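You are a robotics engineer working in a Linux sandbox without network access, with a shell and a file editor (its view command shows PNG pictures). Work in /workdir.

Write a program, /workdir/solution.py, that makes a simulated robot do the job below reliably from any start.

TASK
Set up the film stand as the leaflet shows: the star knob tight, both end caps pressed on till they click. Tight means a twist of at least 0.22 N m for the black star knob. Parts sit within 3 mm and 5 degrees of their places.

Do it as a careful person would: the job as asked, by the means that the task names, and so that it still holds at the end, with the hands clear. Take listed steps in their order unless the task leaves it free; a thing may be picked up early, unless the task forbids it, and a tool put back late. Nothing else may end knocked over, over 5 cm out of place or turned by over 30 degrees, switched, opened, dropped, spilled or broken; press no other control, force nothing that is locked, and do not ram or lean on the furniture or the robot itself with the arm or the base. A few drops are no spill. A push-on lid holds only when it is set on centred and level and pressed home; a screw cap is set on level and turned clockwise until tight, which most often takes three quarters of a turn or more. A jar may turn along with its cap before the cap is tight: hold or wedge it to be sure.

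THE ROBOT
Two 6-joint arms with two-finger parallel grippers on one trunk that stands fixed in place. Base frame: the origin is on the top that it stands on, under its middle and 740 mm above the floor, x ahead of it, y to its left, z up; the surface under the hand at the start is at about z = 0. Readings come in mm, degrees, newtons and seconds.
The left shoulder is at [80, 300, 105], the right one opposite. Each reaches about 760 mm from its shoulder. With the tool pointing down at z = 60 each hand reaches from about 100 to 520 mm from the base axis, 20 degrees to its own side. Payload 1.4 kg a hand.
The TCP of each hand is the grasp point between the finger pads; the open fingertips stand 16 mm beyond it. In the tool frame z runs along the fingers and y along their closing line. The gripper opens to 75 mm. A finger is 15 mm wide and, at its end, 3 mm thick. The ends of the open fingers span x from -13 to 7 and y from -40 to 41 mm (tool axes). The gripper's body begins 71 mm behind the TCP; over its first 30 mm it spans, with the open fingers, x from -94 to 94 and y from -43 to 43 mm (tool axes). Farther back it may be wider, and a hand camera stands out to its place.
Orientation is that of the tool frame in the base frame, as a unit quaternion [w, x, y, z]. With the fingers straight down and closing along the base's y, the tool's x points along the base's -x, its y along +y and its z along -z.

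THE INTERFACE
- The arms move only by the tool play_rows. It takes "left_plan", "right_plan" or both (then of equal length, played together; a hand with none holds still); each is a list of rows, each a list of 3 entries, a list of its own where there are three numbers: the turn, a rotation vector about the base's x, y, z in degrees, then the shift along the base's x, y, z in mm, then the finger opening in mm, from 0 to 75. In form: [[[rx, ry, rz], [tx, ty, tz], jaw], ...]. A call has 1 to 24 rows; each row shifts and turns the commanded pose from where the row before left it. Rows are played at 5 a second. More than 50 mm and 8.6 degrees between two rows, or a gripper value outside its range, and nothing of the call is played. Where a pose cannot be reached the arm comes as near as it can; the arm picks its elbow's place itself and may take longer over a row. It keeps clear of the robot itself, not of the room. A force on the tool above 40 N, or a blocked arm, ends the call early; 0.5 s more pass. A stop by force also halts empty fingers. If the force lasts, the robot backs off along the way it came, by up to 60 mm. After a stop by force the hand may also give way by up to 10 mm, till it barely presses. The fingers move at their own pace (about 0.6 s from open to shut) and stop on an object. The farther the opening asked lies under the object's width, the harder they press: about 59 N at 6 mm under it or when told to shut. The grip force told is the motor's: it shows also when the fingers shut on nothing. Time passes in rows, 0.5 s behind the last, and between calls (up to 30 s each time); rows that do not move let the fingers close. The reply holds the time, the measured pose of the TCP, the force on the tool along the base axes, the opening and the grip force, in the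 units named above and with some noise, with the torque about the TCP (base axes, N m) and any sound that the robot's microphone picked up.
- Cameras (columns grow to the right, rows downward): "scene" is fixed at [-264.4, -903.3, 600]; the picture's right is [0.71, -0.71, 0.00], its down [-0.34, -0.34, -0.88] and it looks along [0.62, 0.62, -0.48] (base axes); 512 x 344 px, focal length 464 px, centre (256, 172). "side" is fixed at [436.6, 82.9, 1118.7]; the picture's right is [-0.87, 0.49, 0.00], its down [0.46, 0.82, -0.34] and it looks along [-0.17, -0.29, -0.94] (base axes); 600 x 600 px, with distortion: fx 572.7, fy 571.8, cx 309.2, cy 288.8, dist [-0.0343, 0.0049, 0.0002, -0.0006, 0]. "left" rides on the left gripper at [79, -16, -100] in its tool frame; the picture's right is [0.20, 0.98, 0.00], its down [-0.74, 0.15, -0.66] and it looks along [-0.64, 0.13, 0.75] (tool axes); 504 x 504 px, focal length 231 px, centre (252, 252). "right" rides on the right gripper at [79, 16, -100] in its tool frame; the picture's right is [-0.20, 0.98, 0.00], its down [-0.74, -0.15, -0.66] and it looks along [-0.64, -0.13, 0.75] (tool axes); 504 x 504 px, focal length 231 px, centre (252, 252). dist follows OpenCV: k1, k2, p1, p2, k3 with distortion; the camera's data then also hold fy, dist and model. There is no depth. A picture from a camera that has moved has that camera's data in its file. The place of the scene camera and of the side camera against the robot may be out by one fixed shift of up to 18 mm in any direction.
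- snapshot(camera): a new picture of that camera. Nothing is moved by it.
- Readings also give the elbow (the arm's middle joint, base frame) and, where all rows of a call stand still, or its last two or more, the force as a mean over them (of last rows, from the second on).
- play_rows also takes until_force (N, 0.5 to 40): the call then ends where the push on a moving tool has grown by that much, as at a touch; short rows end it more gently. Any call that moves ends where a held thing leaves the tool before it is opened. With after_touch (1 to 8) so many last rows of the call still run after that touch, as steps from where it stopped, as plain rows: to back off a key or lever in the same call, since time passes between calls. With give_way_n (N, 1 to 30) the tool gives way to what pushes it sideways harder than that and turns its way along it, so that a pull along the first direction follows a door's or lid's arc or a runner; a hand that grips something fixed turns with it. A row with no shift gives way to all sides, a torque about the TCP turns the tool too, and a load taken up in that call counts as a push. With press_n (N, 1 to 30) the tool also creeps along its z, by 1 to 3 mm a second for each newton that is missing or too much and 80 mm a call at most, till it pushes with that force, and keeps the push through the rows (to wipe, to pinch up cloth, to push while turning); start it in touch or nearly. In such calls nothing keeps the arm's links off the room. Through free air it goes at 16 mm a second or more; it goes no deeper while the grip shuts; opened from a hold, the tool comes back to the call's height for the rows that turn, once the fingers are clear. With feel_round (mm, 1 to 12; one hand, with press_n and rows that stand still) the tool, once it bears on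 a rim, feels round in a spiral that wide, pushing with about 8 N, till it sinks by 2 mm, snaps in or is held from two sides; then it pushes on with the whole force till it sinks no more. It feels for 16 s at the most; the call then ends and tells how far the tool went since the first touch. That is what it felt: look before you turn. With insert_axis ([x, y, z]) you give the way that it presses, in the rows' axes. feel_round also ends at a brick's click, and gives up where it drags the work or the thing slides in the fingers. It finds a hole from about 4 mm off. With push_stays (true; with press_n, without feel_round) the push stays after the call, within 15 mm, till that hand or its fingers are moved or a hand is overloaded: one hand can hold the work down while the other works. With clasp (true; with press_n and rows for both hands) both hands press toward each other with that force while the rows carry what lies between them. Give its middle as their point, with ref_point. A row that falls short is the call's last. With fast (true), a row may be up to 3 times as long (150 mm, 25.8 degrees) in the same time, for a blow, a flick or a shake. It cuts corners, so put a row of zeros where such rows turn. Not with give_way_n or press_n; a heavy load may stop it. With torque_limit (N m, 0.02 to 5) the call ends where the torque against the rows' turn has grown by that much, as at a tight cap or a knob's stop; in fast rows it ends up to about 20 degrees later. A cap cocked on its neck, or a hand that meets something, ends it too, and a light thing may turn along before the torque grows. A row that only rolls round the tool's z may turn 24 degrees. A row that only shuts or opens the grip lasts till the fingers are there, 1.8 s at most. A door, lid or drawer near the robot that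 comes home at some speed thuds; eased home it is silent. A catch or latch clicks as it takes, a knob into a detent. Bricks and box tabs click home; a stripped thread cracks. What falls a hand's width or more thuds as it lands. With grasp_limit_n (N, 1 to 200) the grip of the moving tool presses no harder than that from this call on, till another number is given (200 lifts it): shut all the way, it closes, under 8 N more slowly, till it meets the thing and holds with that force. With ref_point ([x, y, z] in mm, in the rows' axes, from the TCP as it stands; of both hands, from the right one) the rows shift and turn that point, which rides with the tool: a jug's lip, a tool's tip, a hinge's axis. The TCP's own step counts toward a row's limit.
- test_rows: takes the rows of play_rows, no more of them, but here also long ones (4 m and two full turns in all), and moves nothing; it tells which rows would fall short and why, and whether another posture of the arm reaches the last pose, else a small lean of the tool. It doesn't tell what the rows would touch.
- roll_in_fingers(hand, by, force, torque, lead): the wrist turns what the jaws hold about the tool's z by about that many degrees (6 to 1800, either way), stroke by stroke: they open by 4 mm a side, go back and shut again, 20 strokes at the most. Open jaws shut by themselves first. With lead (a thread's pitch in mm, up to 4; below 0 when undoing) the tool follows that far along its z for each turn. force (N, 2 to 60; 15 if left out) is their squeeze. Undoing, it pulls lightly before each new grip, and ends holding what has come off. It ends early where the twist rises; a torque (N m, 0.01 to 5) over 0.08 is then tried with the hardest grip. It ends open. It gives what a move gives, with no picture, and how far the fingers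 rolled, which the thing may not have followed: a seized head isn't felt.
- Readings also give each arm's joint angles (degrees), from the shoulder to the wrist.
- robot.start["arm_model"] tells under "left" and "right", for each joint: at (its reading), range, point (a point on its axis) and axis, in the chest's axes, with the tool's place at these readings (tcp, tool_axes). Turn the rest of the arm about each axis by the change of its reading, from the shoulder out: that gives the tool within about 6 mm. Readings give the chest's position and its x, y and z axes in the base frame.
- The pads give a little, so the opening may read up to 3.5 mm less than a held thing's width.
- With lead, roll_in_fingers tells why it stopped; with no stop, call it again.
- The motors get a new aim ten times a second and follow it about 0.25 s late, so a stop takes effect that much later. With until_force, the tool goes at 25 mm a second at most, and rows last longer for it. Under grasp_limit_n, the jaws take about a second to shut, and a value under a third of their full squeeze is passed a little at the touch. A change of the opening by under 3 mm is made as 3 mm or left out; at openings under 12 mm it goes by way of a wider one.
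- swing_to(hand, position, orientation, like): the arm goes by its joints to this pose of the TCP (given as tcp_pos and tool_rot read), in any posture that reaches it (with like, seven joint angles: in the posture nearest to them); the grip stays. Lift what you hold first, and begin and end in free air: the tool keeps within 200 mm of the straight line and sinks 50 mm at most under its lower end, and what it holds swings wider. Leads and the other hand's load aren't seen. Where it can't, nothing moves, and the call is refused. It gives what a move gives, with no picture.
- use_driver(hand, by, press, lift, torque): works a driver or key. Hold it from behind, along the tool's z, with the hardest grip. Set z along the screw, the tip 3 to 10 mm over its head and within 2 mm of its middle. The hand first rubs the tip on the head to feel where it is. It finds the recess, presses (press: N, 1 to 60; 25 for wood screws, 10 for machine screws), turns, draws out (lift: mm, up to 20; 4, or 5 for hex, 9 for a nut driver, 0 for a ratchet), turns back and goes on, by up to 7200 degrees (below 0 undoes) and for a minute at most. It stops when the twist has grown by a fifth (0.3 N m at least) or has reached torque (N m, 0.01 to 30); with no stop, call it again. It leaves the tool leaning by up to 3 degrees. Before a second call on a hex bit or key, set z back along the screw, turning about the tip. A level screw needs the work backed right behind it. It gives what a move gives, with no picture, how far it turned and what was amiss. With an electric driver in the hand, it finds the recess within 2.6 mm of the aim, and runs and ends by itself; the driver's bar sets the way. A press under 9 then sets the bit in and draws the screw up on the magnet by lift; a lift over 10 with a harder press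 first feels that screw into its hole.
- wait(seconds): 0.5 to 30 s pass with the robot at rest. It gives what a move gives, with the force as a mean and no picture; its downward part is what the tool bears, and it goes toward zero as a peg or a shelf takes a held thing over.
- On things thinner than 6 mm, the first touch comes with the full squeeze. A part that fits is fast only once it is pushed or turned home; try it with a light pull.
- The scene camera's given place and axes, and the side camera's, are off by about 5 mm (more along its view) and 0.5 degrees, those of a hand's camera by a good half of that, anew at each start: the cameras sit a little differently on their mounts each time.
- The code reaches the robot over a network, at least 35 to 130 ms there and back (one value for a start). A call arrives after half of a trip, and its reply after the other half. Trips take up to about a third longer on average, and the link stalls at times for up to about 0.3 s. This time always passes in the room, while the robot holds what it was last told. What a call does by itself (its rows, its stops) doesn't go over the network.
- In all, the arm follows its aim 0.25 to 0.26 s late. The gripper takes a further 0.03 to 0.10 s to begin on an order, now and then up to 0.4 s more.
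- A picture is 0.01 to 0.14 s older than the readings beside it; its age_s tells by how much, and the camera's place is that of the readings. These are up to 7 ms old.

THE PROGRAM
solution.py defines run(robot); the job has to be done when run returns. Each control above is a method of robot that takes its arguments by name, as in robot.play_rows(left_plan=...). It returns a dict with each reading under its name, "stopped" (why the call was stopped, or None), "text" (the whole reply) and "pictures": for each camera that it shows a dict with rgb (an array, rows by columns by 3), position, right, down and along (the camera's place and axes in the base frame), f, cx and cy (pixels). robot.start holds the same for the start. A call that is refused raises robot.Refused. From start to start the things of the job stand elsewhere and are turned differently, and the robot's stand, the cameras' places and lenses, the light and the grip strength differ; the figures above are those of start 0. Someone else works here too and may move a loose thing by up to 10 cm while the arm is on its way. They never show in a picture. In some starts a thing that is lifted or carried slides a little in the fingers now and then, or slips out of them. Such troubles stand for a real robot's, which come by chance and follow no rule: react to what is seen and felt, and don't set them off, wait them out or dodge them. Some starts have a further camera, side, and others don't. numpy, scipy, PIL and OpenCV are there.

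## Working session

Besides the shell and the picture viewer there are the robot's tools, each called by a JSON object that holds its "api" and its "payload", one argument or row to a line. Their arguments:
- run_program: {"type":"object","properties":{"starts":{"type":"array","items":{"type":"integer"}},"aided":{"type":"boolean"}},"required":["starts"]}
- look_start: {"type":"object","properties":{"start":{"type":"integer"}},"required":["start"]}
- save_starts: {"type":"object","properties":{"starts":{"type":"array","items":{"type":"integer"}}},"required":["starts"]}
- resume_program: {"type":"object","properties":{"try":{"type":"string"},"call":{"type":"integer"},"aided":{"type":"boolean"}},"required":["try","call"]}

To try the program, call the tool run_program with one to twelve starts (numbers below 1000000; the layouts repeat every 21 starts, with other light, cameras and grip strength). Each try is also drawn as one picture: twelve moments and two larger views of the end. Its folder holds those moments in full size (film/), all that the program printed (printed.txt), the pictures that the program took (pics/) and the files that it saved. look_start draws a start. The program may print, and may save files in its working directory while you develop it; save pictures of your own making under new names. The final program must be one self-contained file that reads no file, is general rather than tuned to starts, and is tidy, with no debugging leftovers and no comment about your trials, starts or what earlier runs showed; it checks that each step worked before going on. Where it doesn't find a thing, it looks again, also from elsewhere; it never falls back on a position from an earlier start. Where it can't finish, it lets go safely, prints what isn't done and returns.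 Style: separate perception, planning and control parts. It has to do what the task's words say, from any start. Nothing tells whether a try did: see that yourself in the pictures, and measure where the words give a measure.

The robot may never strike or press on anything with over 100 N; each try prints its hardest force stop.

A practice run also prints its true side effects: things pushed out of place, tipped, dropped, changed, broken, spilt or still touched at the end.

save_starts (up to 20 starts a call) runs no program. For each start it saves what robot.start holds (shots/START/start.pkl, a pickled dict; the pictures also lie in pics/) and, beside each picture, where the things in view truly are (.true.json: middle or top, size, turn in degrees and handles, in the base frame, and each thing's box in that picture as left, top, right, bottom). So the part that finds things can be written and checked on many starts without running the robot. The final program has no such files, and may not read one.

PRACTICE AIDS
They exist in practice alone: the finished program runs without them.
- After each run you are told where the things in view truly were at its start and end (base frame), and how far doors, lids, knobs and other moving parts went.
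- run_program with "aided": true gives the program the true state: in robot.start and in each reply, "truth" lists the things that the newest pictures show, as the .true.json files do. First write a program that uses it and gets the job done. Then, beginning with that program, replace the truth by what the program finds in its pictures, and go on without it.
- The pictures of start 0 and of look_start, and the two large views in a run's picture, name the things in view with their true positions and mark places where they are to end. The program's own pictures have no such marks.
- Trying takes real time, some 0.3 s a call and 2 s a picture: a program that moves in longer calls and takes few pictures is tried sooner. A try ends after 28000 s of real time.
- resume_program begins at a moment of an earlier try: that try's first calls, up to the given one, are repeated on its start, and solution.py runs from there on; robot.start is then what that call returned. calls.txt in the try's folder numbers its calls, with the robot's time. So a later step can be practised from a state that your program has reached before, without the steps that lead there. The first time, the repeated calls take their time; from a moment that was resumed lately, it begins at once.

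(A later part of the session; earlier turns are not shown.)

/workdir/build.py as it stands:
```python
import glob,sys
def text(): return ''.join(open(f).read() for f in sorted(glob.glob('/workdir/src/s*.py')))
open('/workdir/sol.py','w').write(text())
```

{"api": "run_program", "payload": {
  "starts": [404,412,413,414,415,416,417,418,419,420,421,422]
}}

```text
start 404: the program ran to its end; ended at 721 s after 411 calls; force stops 0; side effects: none; picture: runs/058_start404/film.png
truly, at the start (base frame, mm): cork brake disc middle [468.0, 545.0, 5.0], turned 72.0 degrees; red core plug middle [351.0, 404.0, 15.0], turned -163.0 degrees; black film roll middle [628.0, 198.0, 30.0], turned 57.0 degrees; yellow core plug middle [545.0, 239.0, 15.0], turned -125.0 degrees; steel pressure ring middle [530.0, 378.0, 5.0], turned -134.0 degrees; white guide roller middle [390.0, 258.0, 50.0], turned 56.0 degrees; white guide roller middle [124.0, -74.0, 38.0], turned 151.0 degrees; tie bar middle [241.0, 322.0, 5.0], turned 52.0 degrees; black star knob middle [157.0, 73.0, 12.0], turned -25.0 degrees; green end cap middle [322.0, 312.0, 8.0], turned -131.0 degrees; green end cap middle [220.0, 90.0, 8.0], turned 166.0 degrees; leaflet middle [435.0, -23.0, 133.0], turned -133.0 degrees; roller holder middle [237.0, -4.0, 20.0], turned -135.0 degrees
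truly, at the end (base frame, mm): cork brake disc middle [403.0, 233.0, 17.0], turned 27.0 degrees; red core plug middle [402.0, 233.0, 37.0], turned 173.0 degrees; black film roll middle [403.0, 233.0, 62.0], turned 49.0 degrees; yellow core plug middle [403.0, 233.0, 87.0], turned -76.0 degrees; steel pressure ring middle [403.0, 234.0, 107.0], turned -162.0 degrees; white guide roller middle [325.0, 127.0, 50.0], turned 71.0 degrees; white guide roller middle [328.0, 187.0, 50.0], turned -165.0 degrees; tie bar middle [326.0, 157.0, 92.0], turned -93.0 degrees; black star knob middle [403.0, 233.0, 124.0], turned 57.0 degrees; green end cap middle [325.0, 127.0, 106.0], turned 176.0 degrees; green end cap middle [329.0, 187.0, 106.0], turned -158.0 degrees; leaflet middle [435.0, -23.0, 133.0], turned -133.0 degrees; roller holder middle [237.0, -4.0, 20.0], turned -135.0 degrees
Setback: the black film roll is not where it was.

start 412: the program ran to its end; ended at 1028 s after 557 calls; force stops 0; side effects: none; picture: runs/058_start412/film.png
truly, at the start (base frame, mm): cork brake disc middle [227.0, 266.0, 5.0], turned 145.0 degrees; red core plug middle [330.0, 409.0, 15.0], turned -174.0 degrees; black film roll middle [352.0, 547.0, 30.0], turned 76.0 degrees; yellow core plug middle [234.0, 474.0, 15.0], turned 76.0 degrees; steel pressure ring middle [454.0, 564.0, 5.0], turned -147.0 degrees; white guide roller middle [350.0, -160.0, 38.0], turned 111.0 degrees; white guide roller middle [363.0, 10.0, 11.0], turned 109.0 degrees; tie bar middle [480.0, -89.0, 5.0], turned -9.0 degrees; black star knob middle [221.0, 141.0, 12.0], turned -62.0 degrees; green end cap middle [281.0, 141.0, 8.0], turned 96.0 degrees; green end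 cap middle [326.0, -43.0, 8.0], turned -72.0 degrees; roller holder middle [427.0, 33.0, 20.0], turned -72.0 degrees
truly, at the end (base frame, mm): cork brake disc middle [369.0, 300.0, 17.0], turned 123.0 degrees; red core plug middle [369.0, 300.0, 37.0], turned 129.0 degrees; black film roll middle [370.0, 301.0, 62.0], turned 32.0 degrees; yellow core plug middle [369.0, 300.0, 87.0], turned 27.0 degrees; steel pressure ring middle [370.0, 300.0, 107.0], turned 175.0 degrees; white guide roller middle [350.0, 215.0, 50.0], turned 150.0 degrees; white guide roller middle [390.0, 170.0, 50.0], turned -122.0 degrees; tie bar middle [370.0, 193.0, 92.0], turned 132.0 degrees; black star knob middle [370.0, 300.0, 124.0], turned -76.0 degrees; green end cap middle [390.0, 170.0, 106.0], turned 24.0 degrees; green end cap middle [350.0, 215.0, 106.0], turned -36.0 degrees; leaflet middle [605.0, 282.0, 133.0], turned -94.0 degrees; roller holder middle [427.0, 33.0, 20.0], turned -72.0 degrees
Setback: the green end cap slipped out of the fingers.
Setback: the green end cap lies the other way round.

start 413: the program ran to its end; ended at 728 s after 403 calls; force stops 0; side effects: none; picture: runs/058_start413/film.png
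truly, at the start (base frame, mm): cork brake disc middle [442.0, 46.0, 5.0], turned 152.0 degrees; red core plug middle [429.0, 146.0, 15.0], turned 39.0 degrees; black film roll middle [231.0, 114.0, 30.0], turned 87.0 degrees; yellow core plug middle [146.0, -104.0, 15.0], turned -95.0 degrees; steel pressure ring middle [284.0, -95.0, 5.0], turned -143.0 degrees; white guide roller middle [458.0, -163.0, 38.0], turned 3.0 degrees; white guide roller middle [376.0, -312.0, 50.0], turned 154.0 degrees; tie bar middle [522.0, -667.0, 5.0], turned 80.0 degrees; black star knob middle [393.0, -595.0, 12.0], turned 19.0 degrees; green end cap middle [390.0, -101.0, 8.0], turned 38.0 degrees; green end cap middle [244.0, -446.0, 8.0], turned -37.0 degrees; roller holder middle [420.0, -485.0, 20.0], turned -90.0 degrees
truly, at the end (base frame, mm): cork brake disc middle [370.0, -201.0, 17.0], turned 121.0 degrees; red core plug middle [370.0, -201.0, 37.0], turned -29.0 degrees; black film roll middle [369.0, -201.0, 62.0], turned 31.0 degrees; yellow core plug middle [370.0, -201.0, 87.0], turned -149.0 degrees; steel pressure ring middle [370.0, -200.0, 107.0], turned -174.0 degrees; white guide roller middle [350.0, -285.0, 50.0], turned -34.0 degrees; white guide roller middle [390.0, -329.0, 50.0], turned -148.0 degrees; tie bar middle [370.0, -307.0, 92.0], turned 131.0 degrees; black star knob middle [370.0, -200.0, 124.0], turned 84.0 degrees; green end cap middle [350.0, -285.0, 106.0], turned 5.0 degrees; green end cap middle [390.0, -330.0, 106.0], turned -1.0 degrees; roller holder middle [420.0, -485.0, 20.0], turned -90.0 degrees; leaflet middle [622.0, -282.0, 133.0], turned -92.0 degrees
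Setback: the red core plug is not where it was.

start 414: the program ran to its end; ended at 697 s after 384 calls; force stops 0; side effects: none; picture: runs/058_start414/film.png
truly, at the start (base frame, mm): cork brake disc middle [322.0, 265.0, 5.0], turned 102.0 degrees; red core plug middle [535.0, 234.0, 15.0], turned 157.0 degrees; black film roll middle [587.0, 314.0, 30.0], turned -175.0 degrees; yellow core plug middle [241.0, 365.0, 15.0], turned -54.0 degrees; steel pressure ring middle [646.0, 420.0, 5.0], turned 8.0 degrees; white guide roller middle [132.0, -103.0, 38.0], turned 8.0 degrees; white guide roller middle [91.0, -50.0, 38.0], turned 30.0 degrees; tie bar middle [360.0, -19.0, 5.0], turned 30.0 degrees; black star knob middle [314.0, -189.0, 12.0], turned 99.0 degrees; green end cap middle [431.0, 36.0, 8.0], turned -139.0 degrees; green end cap middle [176.0, -178.0, 8.0], turned 137.0 degrees; roller holder middle [237.0, -74.0, 20.0], turned -135.0 degrees; leaflet middle [553.0, -40.0, 133.0], turned -132.0 degrees
truly, at the end (base frame, mm): cork brake disc middle [403.0, 163.0, 17.0], turned 90.0 degrees; red core plug middle [403.0, 163.0, 37.0], turned 102.0 degrees; black film roll middle [403.0, 164.0, 62.0], turned 166.0 degrees; yellow core plug middle [403.0, 163.0, 87.0], turned -123.0 degrees; steel pressure ring middle [403.0, 163.0, 107.0], turned -22.0 degrees; white guide roller middle [329.0, 117.0, 50.0], turned 55.0 degrees; white guide roller middle [326.0, 56.0, 50.0], turned 67.0 degrees; tie bar middle [327.0, 87.0, 92.0], turned -94.0 degrees; black star knob middle [403.0, 163.0, 124.0], turned -109.0 degrees; green end cap middle [329.0, 117.0, 106.0], turned 147.0 degrees; green end cap middle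 [325.0, 57.0, 106.0], turned 178.0 degrees; roller holder middle [237.0, -74.0, 20.0], turned -135.0 degrees

start 415: the program ran to its end; ended at 701 s after 393 calls; force stops 0; side effects: none; picture: runs/058_start415/film.png
truly, at the start (base frame, mm): cork brake disc middle [482.0, 83.0, 5.0], turned 116.0 degrees; red core plug middle [651.0, 247.0, 15.0], turned -156.0 degrees; black film roll middle [436.0, 418.0, 30.0], turned -16.0 degrees; yellow core plug middle [284.0, 227.0, 15.0], turned -117.0 degrees; steel pressure ring middle [533.0, 390.0, 5.0], turned -151.0 degrees; white guide roller middle [113.0, -113.0, 38.0], turned -106.0 degrees; white guide roller middle [277.0, 95.0, 50.0], turned -74.0 degrees; tie bar middle [166.0, 188.0, 5.0], turned -180.0 degrees; black star knob middle [290.0, -229.0, 12.0], turned 156.0 degrees; green end cap middle [106.0, 105.0, 8.0], turned -134.0 degrees; green end cap middle [339.0, -41.0, 8.0], turned -180.0 degrees; roller holder middle [237.0, -74.0, 20.0], turned -135.0 degrees; leaflet middle [563.0, -69.0, 133.0], turned -136.0 degrees
truly, at the end (base frame, mm): cork brake disc middle [402.0, 163.0, 17.0], turned 94.0 degrees; red core plug middle [402.0, 162.0, 37.0], turned -169.0 degrees; black film roll middle [402.0, 163.0, 62.0], turned -52.0 degrees; yellow core plug middle [402.0, 163.0, 87.0], turned -118.0 degrees; steel pressure ring middle [404.0, 163.0, 107.0], turned 179.0 degrees; white guide roller middle [329.0, 117.0, 50.0], turned -83.0 degrees; white guide roller middle [325.0, 56.0, 50.0], turned -157.0 degrees; tie bar middle [326.0, 86.0, 92.0], turned 87.0 degrees; black star knob middle [403.0, 163.0, 124.0], turned -166.0 degrees; green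 end cap middle [325.0, 57.0, 106.0], turned -121.0 degrees; green end cap middle [329.0, 117.0, 106.0], turned -179.0 degrees; roller holder middle [237.0, -74.0, 20.0], turned -135.0 degrees; leaflet middle [563.0, -69.0, 133.0], turned -136.0 degrees

start 416: the program ran to its end; ended at 744 s after 411 calls; force stops 0; side effects: none; picture: runs/058_start416/film.png
truly, at the start (base frame, mm): cork brake disc middle [236.0, -126.0, 5.0], turned 140.0 degrees; red core plug middle [163.0, -214.0, 15.0], turned -84.0 degrees; black film roll middle [164.0, 25.0, 30.0], turned 127.0 degrees; yellow core plug middle [394.0, -49.0, 15.0], turned -46.0 degrees; steel pressure ring middle [185.0, -77.0, 5.0], turned -168.0 degrees; white guide roller middle [352.0, -188.0, 50.0], turned -68.0 degrees; white guide roller middle [478.0, -190.0, 38.0], turned 83.0 degrees; tie bar middle [249.0, -260.0, 5.0], turned 4.0 degrees; black star knob middle [565.0, -538.0, 12.0], turned -82.0 degrees; green end cap middle [481.0, -352.0, 8.0], turned 17.0 degrees; green end cap middle [700.0, -390.0, 8.0], turned 78.0 degrees; roller holder middle [569.0, -329.0, 20.0], turned -45.0 degrees; leaflet middle [632.0, -58.0, 133.0], turned -51.0 degrees
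truly, at the end (base frame, mm): cork brake disc middle [333.0, -163.0, 17.0], turned 45.0 degrees; red core plug middle [332.0, -163.0, 37.0], turned 98.0 degrees; black film roll middle [332.0, -163.0, 62.0], turned 81.0 degrees; yellow core plug middle [332.0, -163.0, 87.0], turned -57.0 degrees; steel pressure ring middle [332.0, -162.0, 107.0], turned 158.0 degrees; white guide roller middle [378.0, -237.0, 50.0], turned 165.0 degrees; white guide roller middle [439.0, -241.0, 50.0], turned 123.0 degrees; tie bar middle [408.0, -238.0, 92.0], turned -3.0 degrees; black star knob middle [332.0, -163.0, 124.0], turned -28.0 degrees; green end cap middle [378.0, -237.0, 106.0], turned 35.0 degrees; green end cap middle [438.0, -240.0, 106.0], turned 77.0 degrees; roller holder middle [569.0, -329.0, 20.0], turned -45.0 degrees
Setback: the red core plug is not where it was.

start 417: the program ran to its end; ended at 681 s after 379 calls; force stops 0; side effects: none; picture: runs/058_start417/film.png
truly, at the start (base frame, mm): cork brake disc middle [356.0, 434.0, 5.0], turned 73.0 degrees; red core plug middle [437.0, 541.0, 15.0], turned 108.0 degrees; black film roll middle [228.0, 291.0, 30.0], turned 10.0 degrees; yellow core plug middle [314.0, 626.0, 15.0], turned -132.0 degrees; steel pressure ring middle [470.0, 359.0, 5.0], turned 171.0 degrees; white guide roller middle [487.0, -15.0, 38.0], turned 134.0 degrees; white guide roller middle [391.0, 110.0, 38.0], turned 65.0 degrees; tie bar middle [248.0, 148.0, 5.0], turned 153.0 degrees; black star knob middle [406.0, -153.0, 12.0], turned -151.0 degrees; green end cap middle [495.0, 168.0, 8.0], turned -10.0 degrees; green end cap middle [260.0, 42.0, 8.0], turned 40.0 degrees; leaflet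 middle [630.0, 191.0, 133.0], turned -94.0 degrees; roller holder middle [420.0, 15.0, 20.0], turned -90.0 degrees
truly, at the end (base frame, mm): cork brake disc middle [370.0, 299.0, 17.0], turned 42.0 degrees; red core plug middle [369.0, 300.0, 37.0], turned 71.0 degrees; black film roll middle [370.0, 300.0, 62.0], turned -22.0 degrees; yellow core plug middle [369.0, 300.0, 87.0], turned 172.0 degrees; steel pressure ring middle [370.0, 300.0, 107.0], turned -170.0 degrees; white guide roller middle [390.0, 170.0, 50.0], turned 149.0 degrees; white guide roller middle [349.0, 215.0, 50.0], turned 60.0 degrees; tie bar middle [369.0, 193.0, 92.0], turned 132.0 degrees; black star knob middle [370.0, 300.0, 124.0], turned -172.0 degrees; green end cap middle [390.0, 170.0, 106.0], turned 62.0 degrees; green end cap middle [350.0, 215.0, 106.0], turned 74.0 degrees; roller holder middle [420.0, 15.0, 20.0], turned -90.0 degrees; leaflet middle [630.0, 191.0, 133.0], turned -94.0 degrees

start 418: the program ran to its end; ended at 805 s after 464 calls; force stops 0; side effects: none; picture: runs/058_start418/film.png
truly, at the start (base frame, mm): cork brake disc middle [499.0, 417.0, 5.0], turned 60.0 degrees; red core plug middle [751.0, 280.0, 15.0], turned 161.0 degrees; black film roll middle [515.0, 148.0, 30.0], turned -128.0 degrees; yellow core plug middle [674.0, 458.0, 15.0], turned -119.0 degrees; steel pressure ring middle [315.0, 296.0, 5.0], turned 43.0 degrees; white guide roller middle [403.0, 205.0, 50.0], turned -168.0 degrees; white guide roller middle [436.0, 55.0, 38.0], turned 135.0 degrees; tie bar middle [354.0, -167.0, 5.0], turned -143.0 degrees; black star knob middle [223.0, -186.0, 12.0], turned -170.0 degrees; green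 end cap middle [230.0, 132.0, 8.0], turned 3.0 degrees; green end cap middle [139.0, 76.0, 8.0], turned 113.0 degrees; roller holder middle [272.0, -39.0, 20.0], turned -135.0 degrees; leaflet middle [598.0, -8.0, 133.0], turned -138.0 degrees
truly, at the end (base frame, mm): cork brake disc middle [438.0, 198.0, 17.0], turned 26.0 degrees; red core plug middle [438.0, 198.0, 37.0], turned 140.0 degrees; black film roll middle [438.0, 198.0, 62.0], turned -158.0 degrees; yellow core plug middle [438.0, 197.0, 87.0], turned -153.0 degrees; steel pressure ring middle [438.0, 197.0, 107.0], turned 24.0 degrees; white guide roller middle [364.0, 152.0, 50.0], turned 174.0 degrees; white guide roller middle [361.0, 91.0, 50.0], turned 136.0 degrees; tie bar middle [362.0, 122.0, 92.0], turned -93.0 degrees; black star knob middle [438.0, 198.0, 124.0], turned -44.0 degrees; green end cap middle [364.0, 152.0, 106.0], turned 14.0 degrees; green end cap middle [361.0, 92.0, 106.0], turned 152.0 degrees; roller holder middle [272.0, -39.0, 20.0], turned -135.0 degrees

start 419: the program ran to its end; ended at 781 s after 418 calls; force stops 0; side effects: none; picture: runs/058_start419/film.png
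truly, at the start (base frame, mm): cork brake disc middle [283.0, -61.0, 5.0], turned -166.0 degrees; red core plug middle [106.0, -58.0, 15.0], turned 118.0 degrees; black film roll middle [254.0, 177.0, 30.0], turned 20.0 degrees; yellow core plug middle [481.0, -165.0, 15.0], turned 96.0 degrees; steel pressure ring middle [456.0, 5.0, 5.0], turned 119.0 degrees; white guide roller middle [319.0, -266.0, 50.0], turned 156.0 degrees; white guide roller middle [484.0, -467.0, 38.0], turned -26.0 degrees; tie bar middle [182.0, -386.0, 5.0], turned -109.0 degrees; black star knob middle [448.0, -588.0, 12.0], turned 10.0 degrees; green end cap middle [223.0, -272.0, 8.0], turned -108.0 degrees; green end cap middle [261.0, -477.0, 8.0], turned -15.0 degrees; roller holder middle [420.0, -485.0, 20.0], turned -90.0 degrees
truly, at the end (base frame, mm): cork brake disc middle [370.0, -200.0, 17.0], turned 157.0 degrees; red core plug middle [369.0, -201.0, 37.0], turned 66.0 degrees; black film roll middle [369.0, -201.0, 62.0], turned -65.0 degrees; yellow core plug middle [370.0, -201.0, 87.0], turned 29.0 degrees; steel pressure ring middle [369.0, -200.0, 107.0], turned 93.0 degrees; white guide roller middle [389.0, -330.0, 50.0], turned -175.0 degrees; white guide roller middle [350.0, -285.0, 50.0], turned -27.0 degrees; tie bar middle [370.0, -307.0, 92.0], turned -48.0 degrees; black star knob middle [370.0, -200.0, 124.0], turned 81.0 degrees; green end cap middle [390.0, -330.0, 106.0], turned -90.0 degrees; green end cap middle [350.0, -285.0, 106.0], turned 22.0 degrees; roller holder middle [420.0, -485.0, 20.0], turned -90.0 degrees; leaflet middle [629.0, -272.0, 133.0], turned -90.0 degrees
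Setback: the black film roll is not where it was.

start 420: the program ran to its end; ended at 643 s after 367 calls; force stops 0; side effects: none; picture: runs/058_start420/film.png
truly, at the start (base frame, mm): cork brake disc middle [344.0, 16.0, 5.0], turned -126.0 degrees; red core plug middle [520.0, 46.0, 15.0], turned 92.0 degrees; black film roll middle [454.0, -71.0, 30.0], turned 80.0 degrees; yellow core plug middle [146.0, -27.0, 15.0], turned 171.0 degrees; steel pressure ring middle [390.0, 150.0, 5.0], turned -4.0 degrees; white guide roller middle [481.0, -252.0, 38.0], turned 125.0 degrees; white guide roller middle [253.0, -227.0, 38.0], turned -173.0 degrees; tie bar middle [238.0, -198.0, 5.0], turned 162.0 degrees; black star knob middle [371.0, -678.0, 12.0], turned -105.0 degrees; green end cap middle [250.0, -327.0, 8.0], turned -105.0 degrees; green end cap middle [266.0, -587.0, 8.0], turned 151.0 degrees; roller holder middle [420.0, -485.0, 20.0], turned -90.0 degrees; leaflet middle [634.0, -231.0, 133.0], turned -97.0 degrees
truly, at the end (base frame, mm): cork brake disc middle [370.0, -199.0, 17.0], turned -162.0 degrees; red core plug middle [370.0, -201.0, 37.0], turned 83.0 degrees; black film roll middle [370.0, -200.0, 62.0], turned 62.0 degrees; yellow core plug middle [370.0, -200.0, 87.0], turned 111.0 degrees; steel pressure ring middle [369.0, -200.0, 107.0], turned -45.0 degrees; white guide roller middle [350.0, -285.0, 50.0], turned 100.0 degrees; white guide roller middle [390.0, -331.0, 50.0], turned 118.0 degrees; tie bar middle [369.0, -308.0, 92.0], turned 131.0 degrees; black star knob middle [370.0, -200.0, 124.0], turned -13.0 degrees; green end cap middle [390.0, -330.0, 106.0], turned -70.0 degrees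; green end cap middle [350.0, -285.0, 106.0], turned -158.0 degrees; roller holder middle [420.0, -485.0, 20.0], turned -90.0 degrees

start 421: the program ran to its end; ended at 775 s after 438 calls; force stops 0; side effects: none; picture: runs/058_start421/film.png
truly, at the start (base frame, mm): cork brake disc middle [293.0, 310.0, 5.0], turned 6.0 degrees; red core plug middle [486.0, 294.0, 15.0], turned -19.0 degrees; black film roll middle [547.0, 211.0, 30.0], turned -84.0 degrees; yellow core plug middle [452.0, 451.0, 15.0], turned -29.0 degrees; steel pressure ring middle [622.0, 317.0, 5.0], turned 42.0 degrees; white guide roller middle [210.0, 186.0, 38.0], turned 149.0 degrees; white guide roller middle [71.0, -120.0, 38.0], turned -44.0 degrees; tie bar middle [265.0, 181.0, 5.0], turned 21.0 degrees; black star knob middle [156.0, -18.0, 12.0], turned 85.0 degrees; green end cap middle [190.0, 134.0, 8.0], turned 80.0 degrees; green end cap middle [75.0, 42.0, 8.0], turned -118.0 degrees; roller holder middle [237.0, -74.0, 20.0], turned -135.0 degrees; leaflet middle [501.0, -92.0, 133.0], turned -131.0 degrees
truly, at the end (base frame, mm): cork brake disc middle [403.0, 163.0, 17.0], turned -15.0 degrees; red core plug middle [403.0, 162.0, 37.0], turned -67.0 degrees; black film roll middle [402.0, 163.0, 62.0], turned -92.0 degrees; yellow core plug middle [402.0, 162.0, 87.0], turned -68.0 degrees; steel pressure ring middle [402.0, 163.0, 107.0], turned 30.0 degrees; white guide roller middle [329.0, 116.0, 50.0], turned 138.0 degrees; white guide roller middle [325.0, 56.0, 50.0], turned 12.0 degrees; tie bar middle [326.0, 86.0, 92.0], turned -93.0 degrees; black star knob middle [403.0, 163.0, 124.0], turned -165.0 degrees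; green end cap middle [329.0, 117.0, 106.0], turned 84.0 degrees; green end cap middle [325.0, 57.0, 106.0], turned -15.0 degrees; roller holder middle [237.0, -74.0, 20.0], turned -135.0 degrees; leaflet middle [501.0, -92.0, 133.0], turned -131.0 degrees
Setback: the steel pressure ring is not where it was.
Setback: the green end cap does not go on its post.

start 422: the program ran to its end; ended at 813 s after 467 calls; force stops 0; side effects: none; picture: runs/058_start422/film.png
truly, at the start (base frame, mm): cork brake disc middle [432.0, 309.0, 5.0], turned -12.0 degrees; red core plug middle [381.0, 420.0, 15.0], turned 63.0 degrees; black film roll middle [669.0, 431.0, 30.0], turned -75.0 degrees; yellow core plug middle [286.0, 287.0, 15.0], turned -15.0 degrees; steel pressure ring middle [481.0, 558.0, 5.0], turned -4.0 degrees; white guide roller middle [123.0, -3.0, 38.0], turned -147.0 degrees; white guide roller middle [384.0, 134.0, 50.0], turned 15.0 degrees; tie bar middle [139.0, 118.0, 5.0], turned 74.0 degrees; black star knob middle [52.0, -89.0, 12.0], turned 53.0 degrees; green end cap middle [356.0, -150.0, 8.0], turned -95.0 degrees; green end cap middle [289.0, -156.0, 8.0], turned -44.0 degrees; roller holder middle [237.0, -74.0, 20.0], turned -135.0 degrees; leaflet middle [560.0, 0.0, 133.0], turned -130.0 degrees
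truly, at the end (base frame, mm): cork brake disc middle [403.0, 162.0, 17.0], turned -32.0 degrees; red core plug middle [402.0, 163.0, 37.0], turned 70.0 degrees; black film roll middle [402.0, 163.0, 62.0], turned -105.0 degrees; yellow core plug middle [403.0, 163.0, 87.0], turned -31.0 degrees; steel pressure ring middle [402.0, 163.0, 107.0], turned -59.0 degrees; white guide roller middle [325.0, 57.0, 50.0], turned -103.0 degrees; white guide roller middle [328.0, 117.0, 50.0], turned 83.0 degrees; tie bar middle [326.0, 86.0, 92.0], turned 87.0 degrees; black star knob middle [403.0, 163.0, 124.0], turned 74.0 degrees; green end cap middle [325.0, 57.0, 106.0], turned 160.0 degrees; green end cap middle [329.0, 117.0, 106.0], turned -20.0 degrees; roller holder middle [237.0, -74.0, 20.0], turned -135.0 degrees
```

```bash
cd /workdir; grep -B42 -A14 "does not go on" runs/058_start421/log.txt | cut -c1-210; grep -h "real " runs/058*/log.txt
```

```text
[347 619s]    l 7 [  0.7  -0.2 -10.3] {'until_force': 8} [326.2, 107.7, 123.9] F [-0.4, 0.8, -0.1] M [-0.01, 0.01, 0.0] w 14.8 []
[347 619s] sunk 9.3 [ 1.31 -0.39]
[348 620s]    l 2 [-1.3  0.4 -0.8] {'until_force': 8} [326.2, 108.3, 123.3] F [0.0, -0.2, 1.0] M [0.05, -0.01, -0.02] w 14.8 []
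[349 622s] ODD l 8 [0 0 0] {'press_n': 12} [326.0, 107.9, 118.9] F [1.6, -0.7, 12.7] M [0.05, 0.02, -0.03] w 14.8 ['heard: snap']
[349 622s] sunk 14.3 [ 1.11 -0.16]
[352 624s] seat 0 green end cap s1.00 sh0.62 n29 [ 1.  -1.2 -3.1]
[352 624s] seat 10.0 green end cap s1.00 sh0.62 n30 [ 0.3 -0.9 -2.1]
[352 624s] STATE fitted green end cap
[352 624s] PLAN green end cap [72.6 39.9  0. ] right tilt 0 cost 6.8 lift 30/30 back 0 skew 0 from 0deg/tool 0 PARK [210.  20.   0.] at 0deg
[355 645s] obs green end cap s1.00 sh1.00 [75.5 40.3 -0.6] [75.4 40.4 -0.6]
[357 646s] obs green end cap s1.00 sh1.00 [76.3 40.1 -0.8] [75.8 40.2 -0.8]
[358 648s]    r 5 [ -0.5  -1.2 -19.4] {'until_force': 12} [77.2, 43.9, 21.8] F [-0.2, 1.7, 2.7] M [0.04, -0.03, -0.07] w 33.2 []
[359 649s] grip 14.8
[361 651s] load green end cap s1.00 sh0.40 shift [-0.3 -0.2 -0.2 -0.  -0.1 -0. ] at [-146.06 -261.87   47.13]
[361 651s] STATE taken green end cap
[363 655s] load green end cap s1.00 sh0.44 shift [-0.2 -0.4 -0.4 -0.  -0.1 -0. ] at [ -35.11 -180.92   32.29]
[365 658s]    r 4 [  0.1   1.4 -10. ] {'until_force': 8} [212.2, 26.8, 20.6] F [-1.6, -3.3, 3.1] M [0.06, 0.01, -0.04] w 14.8 []
[367 660s] PLAN green end cap [209.45  18.71   0.  ] left tilt 8 cost 2.4 lift 21/21 back 0 skew 0 from 0deg/tool 8
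[370 668s] obs green end cap s1.00 sh1.00 [210.1  16.2  -1.3] [210.1  16.2  -1.3]
[372 670s] obs green end cap s1.00 sh1.00 [209.6  14.7  -2. ] [210.   15.2  -2. ]
[373 671s]    l 5 [ -0.1   0.5 -19.1] {'until_force': 12} [199.0, 3.1, 25.0] F [-0.7, 0.4, 0.8] M [0.0, 0.02, 0.0] w 32.9 []
[374 672s] grip 14.7
[376 674s] load green end cap s1.00 sh0.44 shift [-0.1  0.5  0.6  0.   0.   0. ] at [ -32.67 -186.09   44.72]
[376 674s] STATE taken green end cap
[378 677s] load green end cap s1.00 sh0.44 shift [-0.1  0.5  0.6  0.   0.1  0. ] at [ -19.48 -144.15  121.34]
[380 678s] load green end cap s0.91 sh0.45 shift [0.  0.5 0.4 0.  0.  0. ] at [ 20.42 -75.48 120.  ]
[380 678s] obs film stand s0.98 sh0.51 [363.3 122.9   0.1] [364.1 123.2   0.1]
[380 678s] load green end cap s0.91 sh0.45 shift [-0.2  0.1  0.4  0.   0.   0. ] at [ 20.74 -75.25 119.69]
[382 679s] load green end cap s1.00 sh0.44 shift [-0.1 -0.   0.2 -0.  -0.   0. ] at [ 18.55 -76.99 114.9 ]
[382 679s] obs film stand s1.00 sh0.52 [363.3 122.4   0.2] [364.1 123.1   0.1]
[382 679s] load green end cap s1.00 sh0.43 shift [-0.   0.   0.  -0.  -0.1  0. ] at [ 18.65 -76.87 114.84]
[385 683s] ODD l 7 [  0.3   0.4 -10.7] {'until_force': 8} [318.4, 46.2, 131.1] F [-0.9, 0.7, -1.3] M [-0.02, -0.02, -0.03] w 14.7 ["stopped in row 7 (left hand): the force on the tool changed by as much as was 
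[385 683s] sunk 3.8 [ 0.38 -0.35]
[389 687s] ODD l 7 [ -0.5   0.2 -11.1] {'until_force': 8} [320.6, 46.0, 129.5] F [-2.0, 2.7, -1.2] M [0.04, -0.02, 0.01] w 14.7 ["stopped in row 6 (left hand): the force on the tool changed by as much as was as
[389 687s] sunk 2.7 [0.51 0.29]
[391 689s] load green end cap s0.82 sh0.43 shift [ 0.   0.  -0.  -0.  -0.1  0. ] at [ 21.53 -76.55 112.61]
[391 689s] obs film stand s0.98 sh0.50 [363.1 122.    0.1] [364.  123.1   0.1]
[391 689s] load green end cap s0.82 sh0.43 shift [-0.   0.   0.  -0.  -0.1  0. ] at [ 21.57 -76.43 112.61]
[394 692s] ODD l 7 [  0.7  -0.5 -10.9] {'until_force': 8} [317.7, 46.3, 131.4] F [-2.9, 2.1, -1.1] M [-0.02, -0.02, -0.02] w 14.7 ["stopped in row 7 (left hand): the force on the tool changed by as much as was 
[394 692s] sunk 3.3 [-0.26  0.16]
[395 710s] ODD l 8 [0 0 0] {'press_n': 5, 'feel_round': 5} [315.0, 40.6, 130.1] F [3.3, 0.6, 8.4] M [0.2, -0.07, -0.04] w 14.7 ['the left tool went since the first touch: [-0.7, -2.8, -0.3]']
[395 710s] sunk 3.8 [0. 0.]
[396 711s] SETBACK the green end cap does not go on its post
[397 713s]    l 4 [ 0.3  0.4 40. ] {'until_force': 15} [314.2, 26.1, 181.0] F [-3.8, 2.9, -2.6] M [0.02, -0.05, 0.0] w 14.7 []
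[398 713s] load green end cap s1.00 sh0.45 shift [-0.2  0.   0.2  0.   0.1  0. ] at [ 32.64 -96.01 153.46]
[400 716s] load green end cap s1.00 sh0.45 shift [-0.1  0.   0.1 -0.   0.   0. ] at [ -38.24 -184.24   30.22]
[402 718s]    l 4 [ -0.    0.8 -10.9] {'until_force': 8} [198.1, 8.1, 26.8] F [-0.6, 0.8, 0.3] M [0.01, 0.02, 0.02] w 14.7 []
[404 722s] STATE inspect
[406 727s] look left [-53.  -9. 128.  38.  -6.  92.]
[409 736s] look left [-72.   8. 107.  62.  -3. -90.]
[409 736s] parts 12 [] | green end cap [208.  21.   8.] a0 q0.96  | again
[409 736s] STATE inspected
[409 736s] STATE recovered
[409 736s] PLAN green end cap [208.45  21.32   0.  ] left tilt 8 cost 2.4 lift 21/21 back 0 skew 0 from 0deg/tool 8
[411 744s] obs green end cap s1.00 sh1.00 [208.7  21.   -1.4] [208.7  21.   -1.3]
[413 746s] obs green end cap s1.00 sh1.00 [208.4  19.8  -2.1] [208.7  20.2  -2. ]
[414 747s]    l 5 [ -0.7  -1.2 -18.5] {'until_force': 12} [196.3, 8.8, 24.1] F [0.2, 0.8, 1.5] M [0.0, 0.01, -0.08] w 32.7 []
[411 721s] real 1010 cpu 146 MB 178
[557 1028s] real 1349 cpu 319 MB 196
[403 728s] real 980 cpu 124 MB 185
[384 697s] real 934 cpu 121 MB 182
[393 701s] real 982 cpu 139 MB 183
[411 744s] real 986 cpu 143 MB 219
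[379 680s] real 894 cpu 105 MB 215
[464 805s] real 1165 cpu 282 MB 189
[418 781s] real 1006 cpu 119 MB 200
[367 643s] real 863 cpu 102 MB 209
[438 776s] real 975 cpu 135 MB 194
[467 813s] real 1046 cpu 129 MB 197
```

```bash
cd /workdir; python build.py; cp sol.py solution.py; cp sol.py final_v1.py; python -c "import solution"; awk 'length>120' solution.py; grep -n -i -E "open\(|pickle|debug|todo|start [0-9]|run [0-9]|trial|truth" solution.py; grep -n "#" solution.py | grep -v -E "# ====|# -----" | cut -c1-150; wc -l solution.py
```

```text
708:        trials = random.standard_normal((900 if wander > 5 else 300, 6)) @ np.linalg.cholesky(scatter).T * 1.4
709:        trials[0] = 0
710:        scores = outline.scores(view, trials, colour, np.clip(wander / 4, 0.7, 3))
711:        scores -= 0.006 * np.einsum("si,ij,sj->s", trials + step, weights, trials + step)
712:        best = trials[np.argsort(-scores)[:12]]
21:# Geometry and the arms' kinematics
112:# The elbow is kept some degrees from its end: at full stretch the hand strays from where it is read.
176:# Models: the shapes of the parts, the stand and the robot
283:    width: float = 0.0  # across its y, where it is held
284:    tips: tuple = ()  # how far above its foot the fingertips are in the usual grip and in a high one
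285:    pinches: tuple = ()  # how far above its foot it can be pinched for turning it over
286:    rests: tuple = ((0, 0),)  # angles from upright at which it can lie, and from which it still tips back there
287:    symmetry: float = 0.0  # it looks the same after a turn by this; 0 stands for any turn
453:    stay: bool = False  # it may stay where it is till its turn comes
454:    askew: bool = False  # it leans or hangs on something instead of lying in one of its rests
504:# Perception: fitting shapes to pictures
513:LIGHT = np.where(LEVELS > 10, ((LEVELS + 14) / 269) ** 2.4, LEVELS / 3295)  # the light that an sRGB level stands for
759:# Perception: calibration and the state of the table
1177:            new.pose = new.reversed  # a cap's outline can't overrule what is known of its open end
1197:# Planning: grips, free ways and places to set things down
1336:    least_gap: float = 2.5  # round the hand where it takes or leaves a thing
1337:    foreseen: tuple = ()  # things to reckon with that are not there yet
1722:# Control: moving one arm
1866:# The task
2355 solution.py
```

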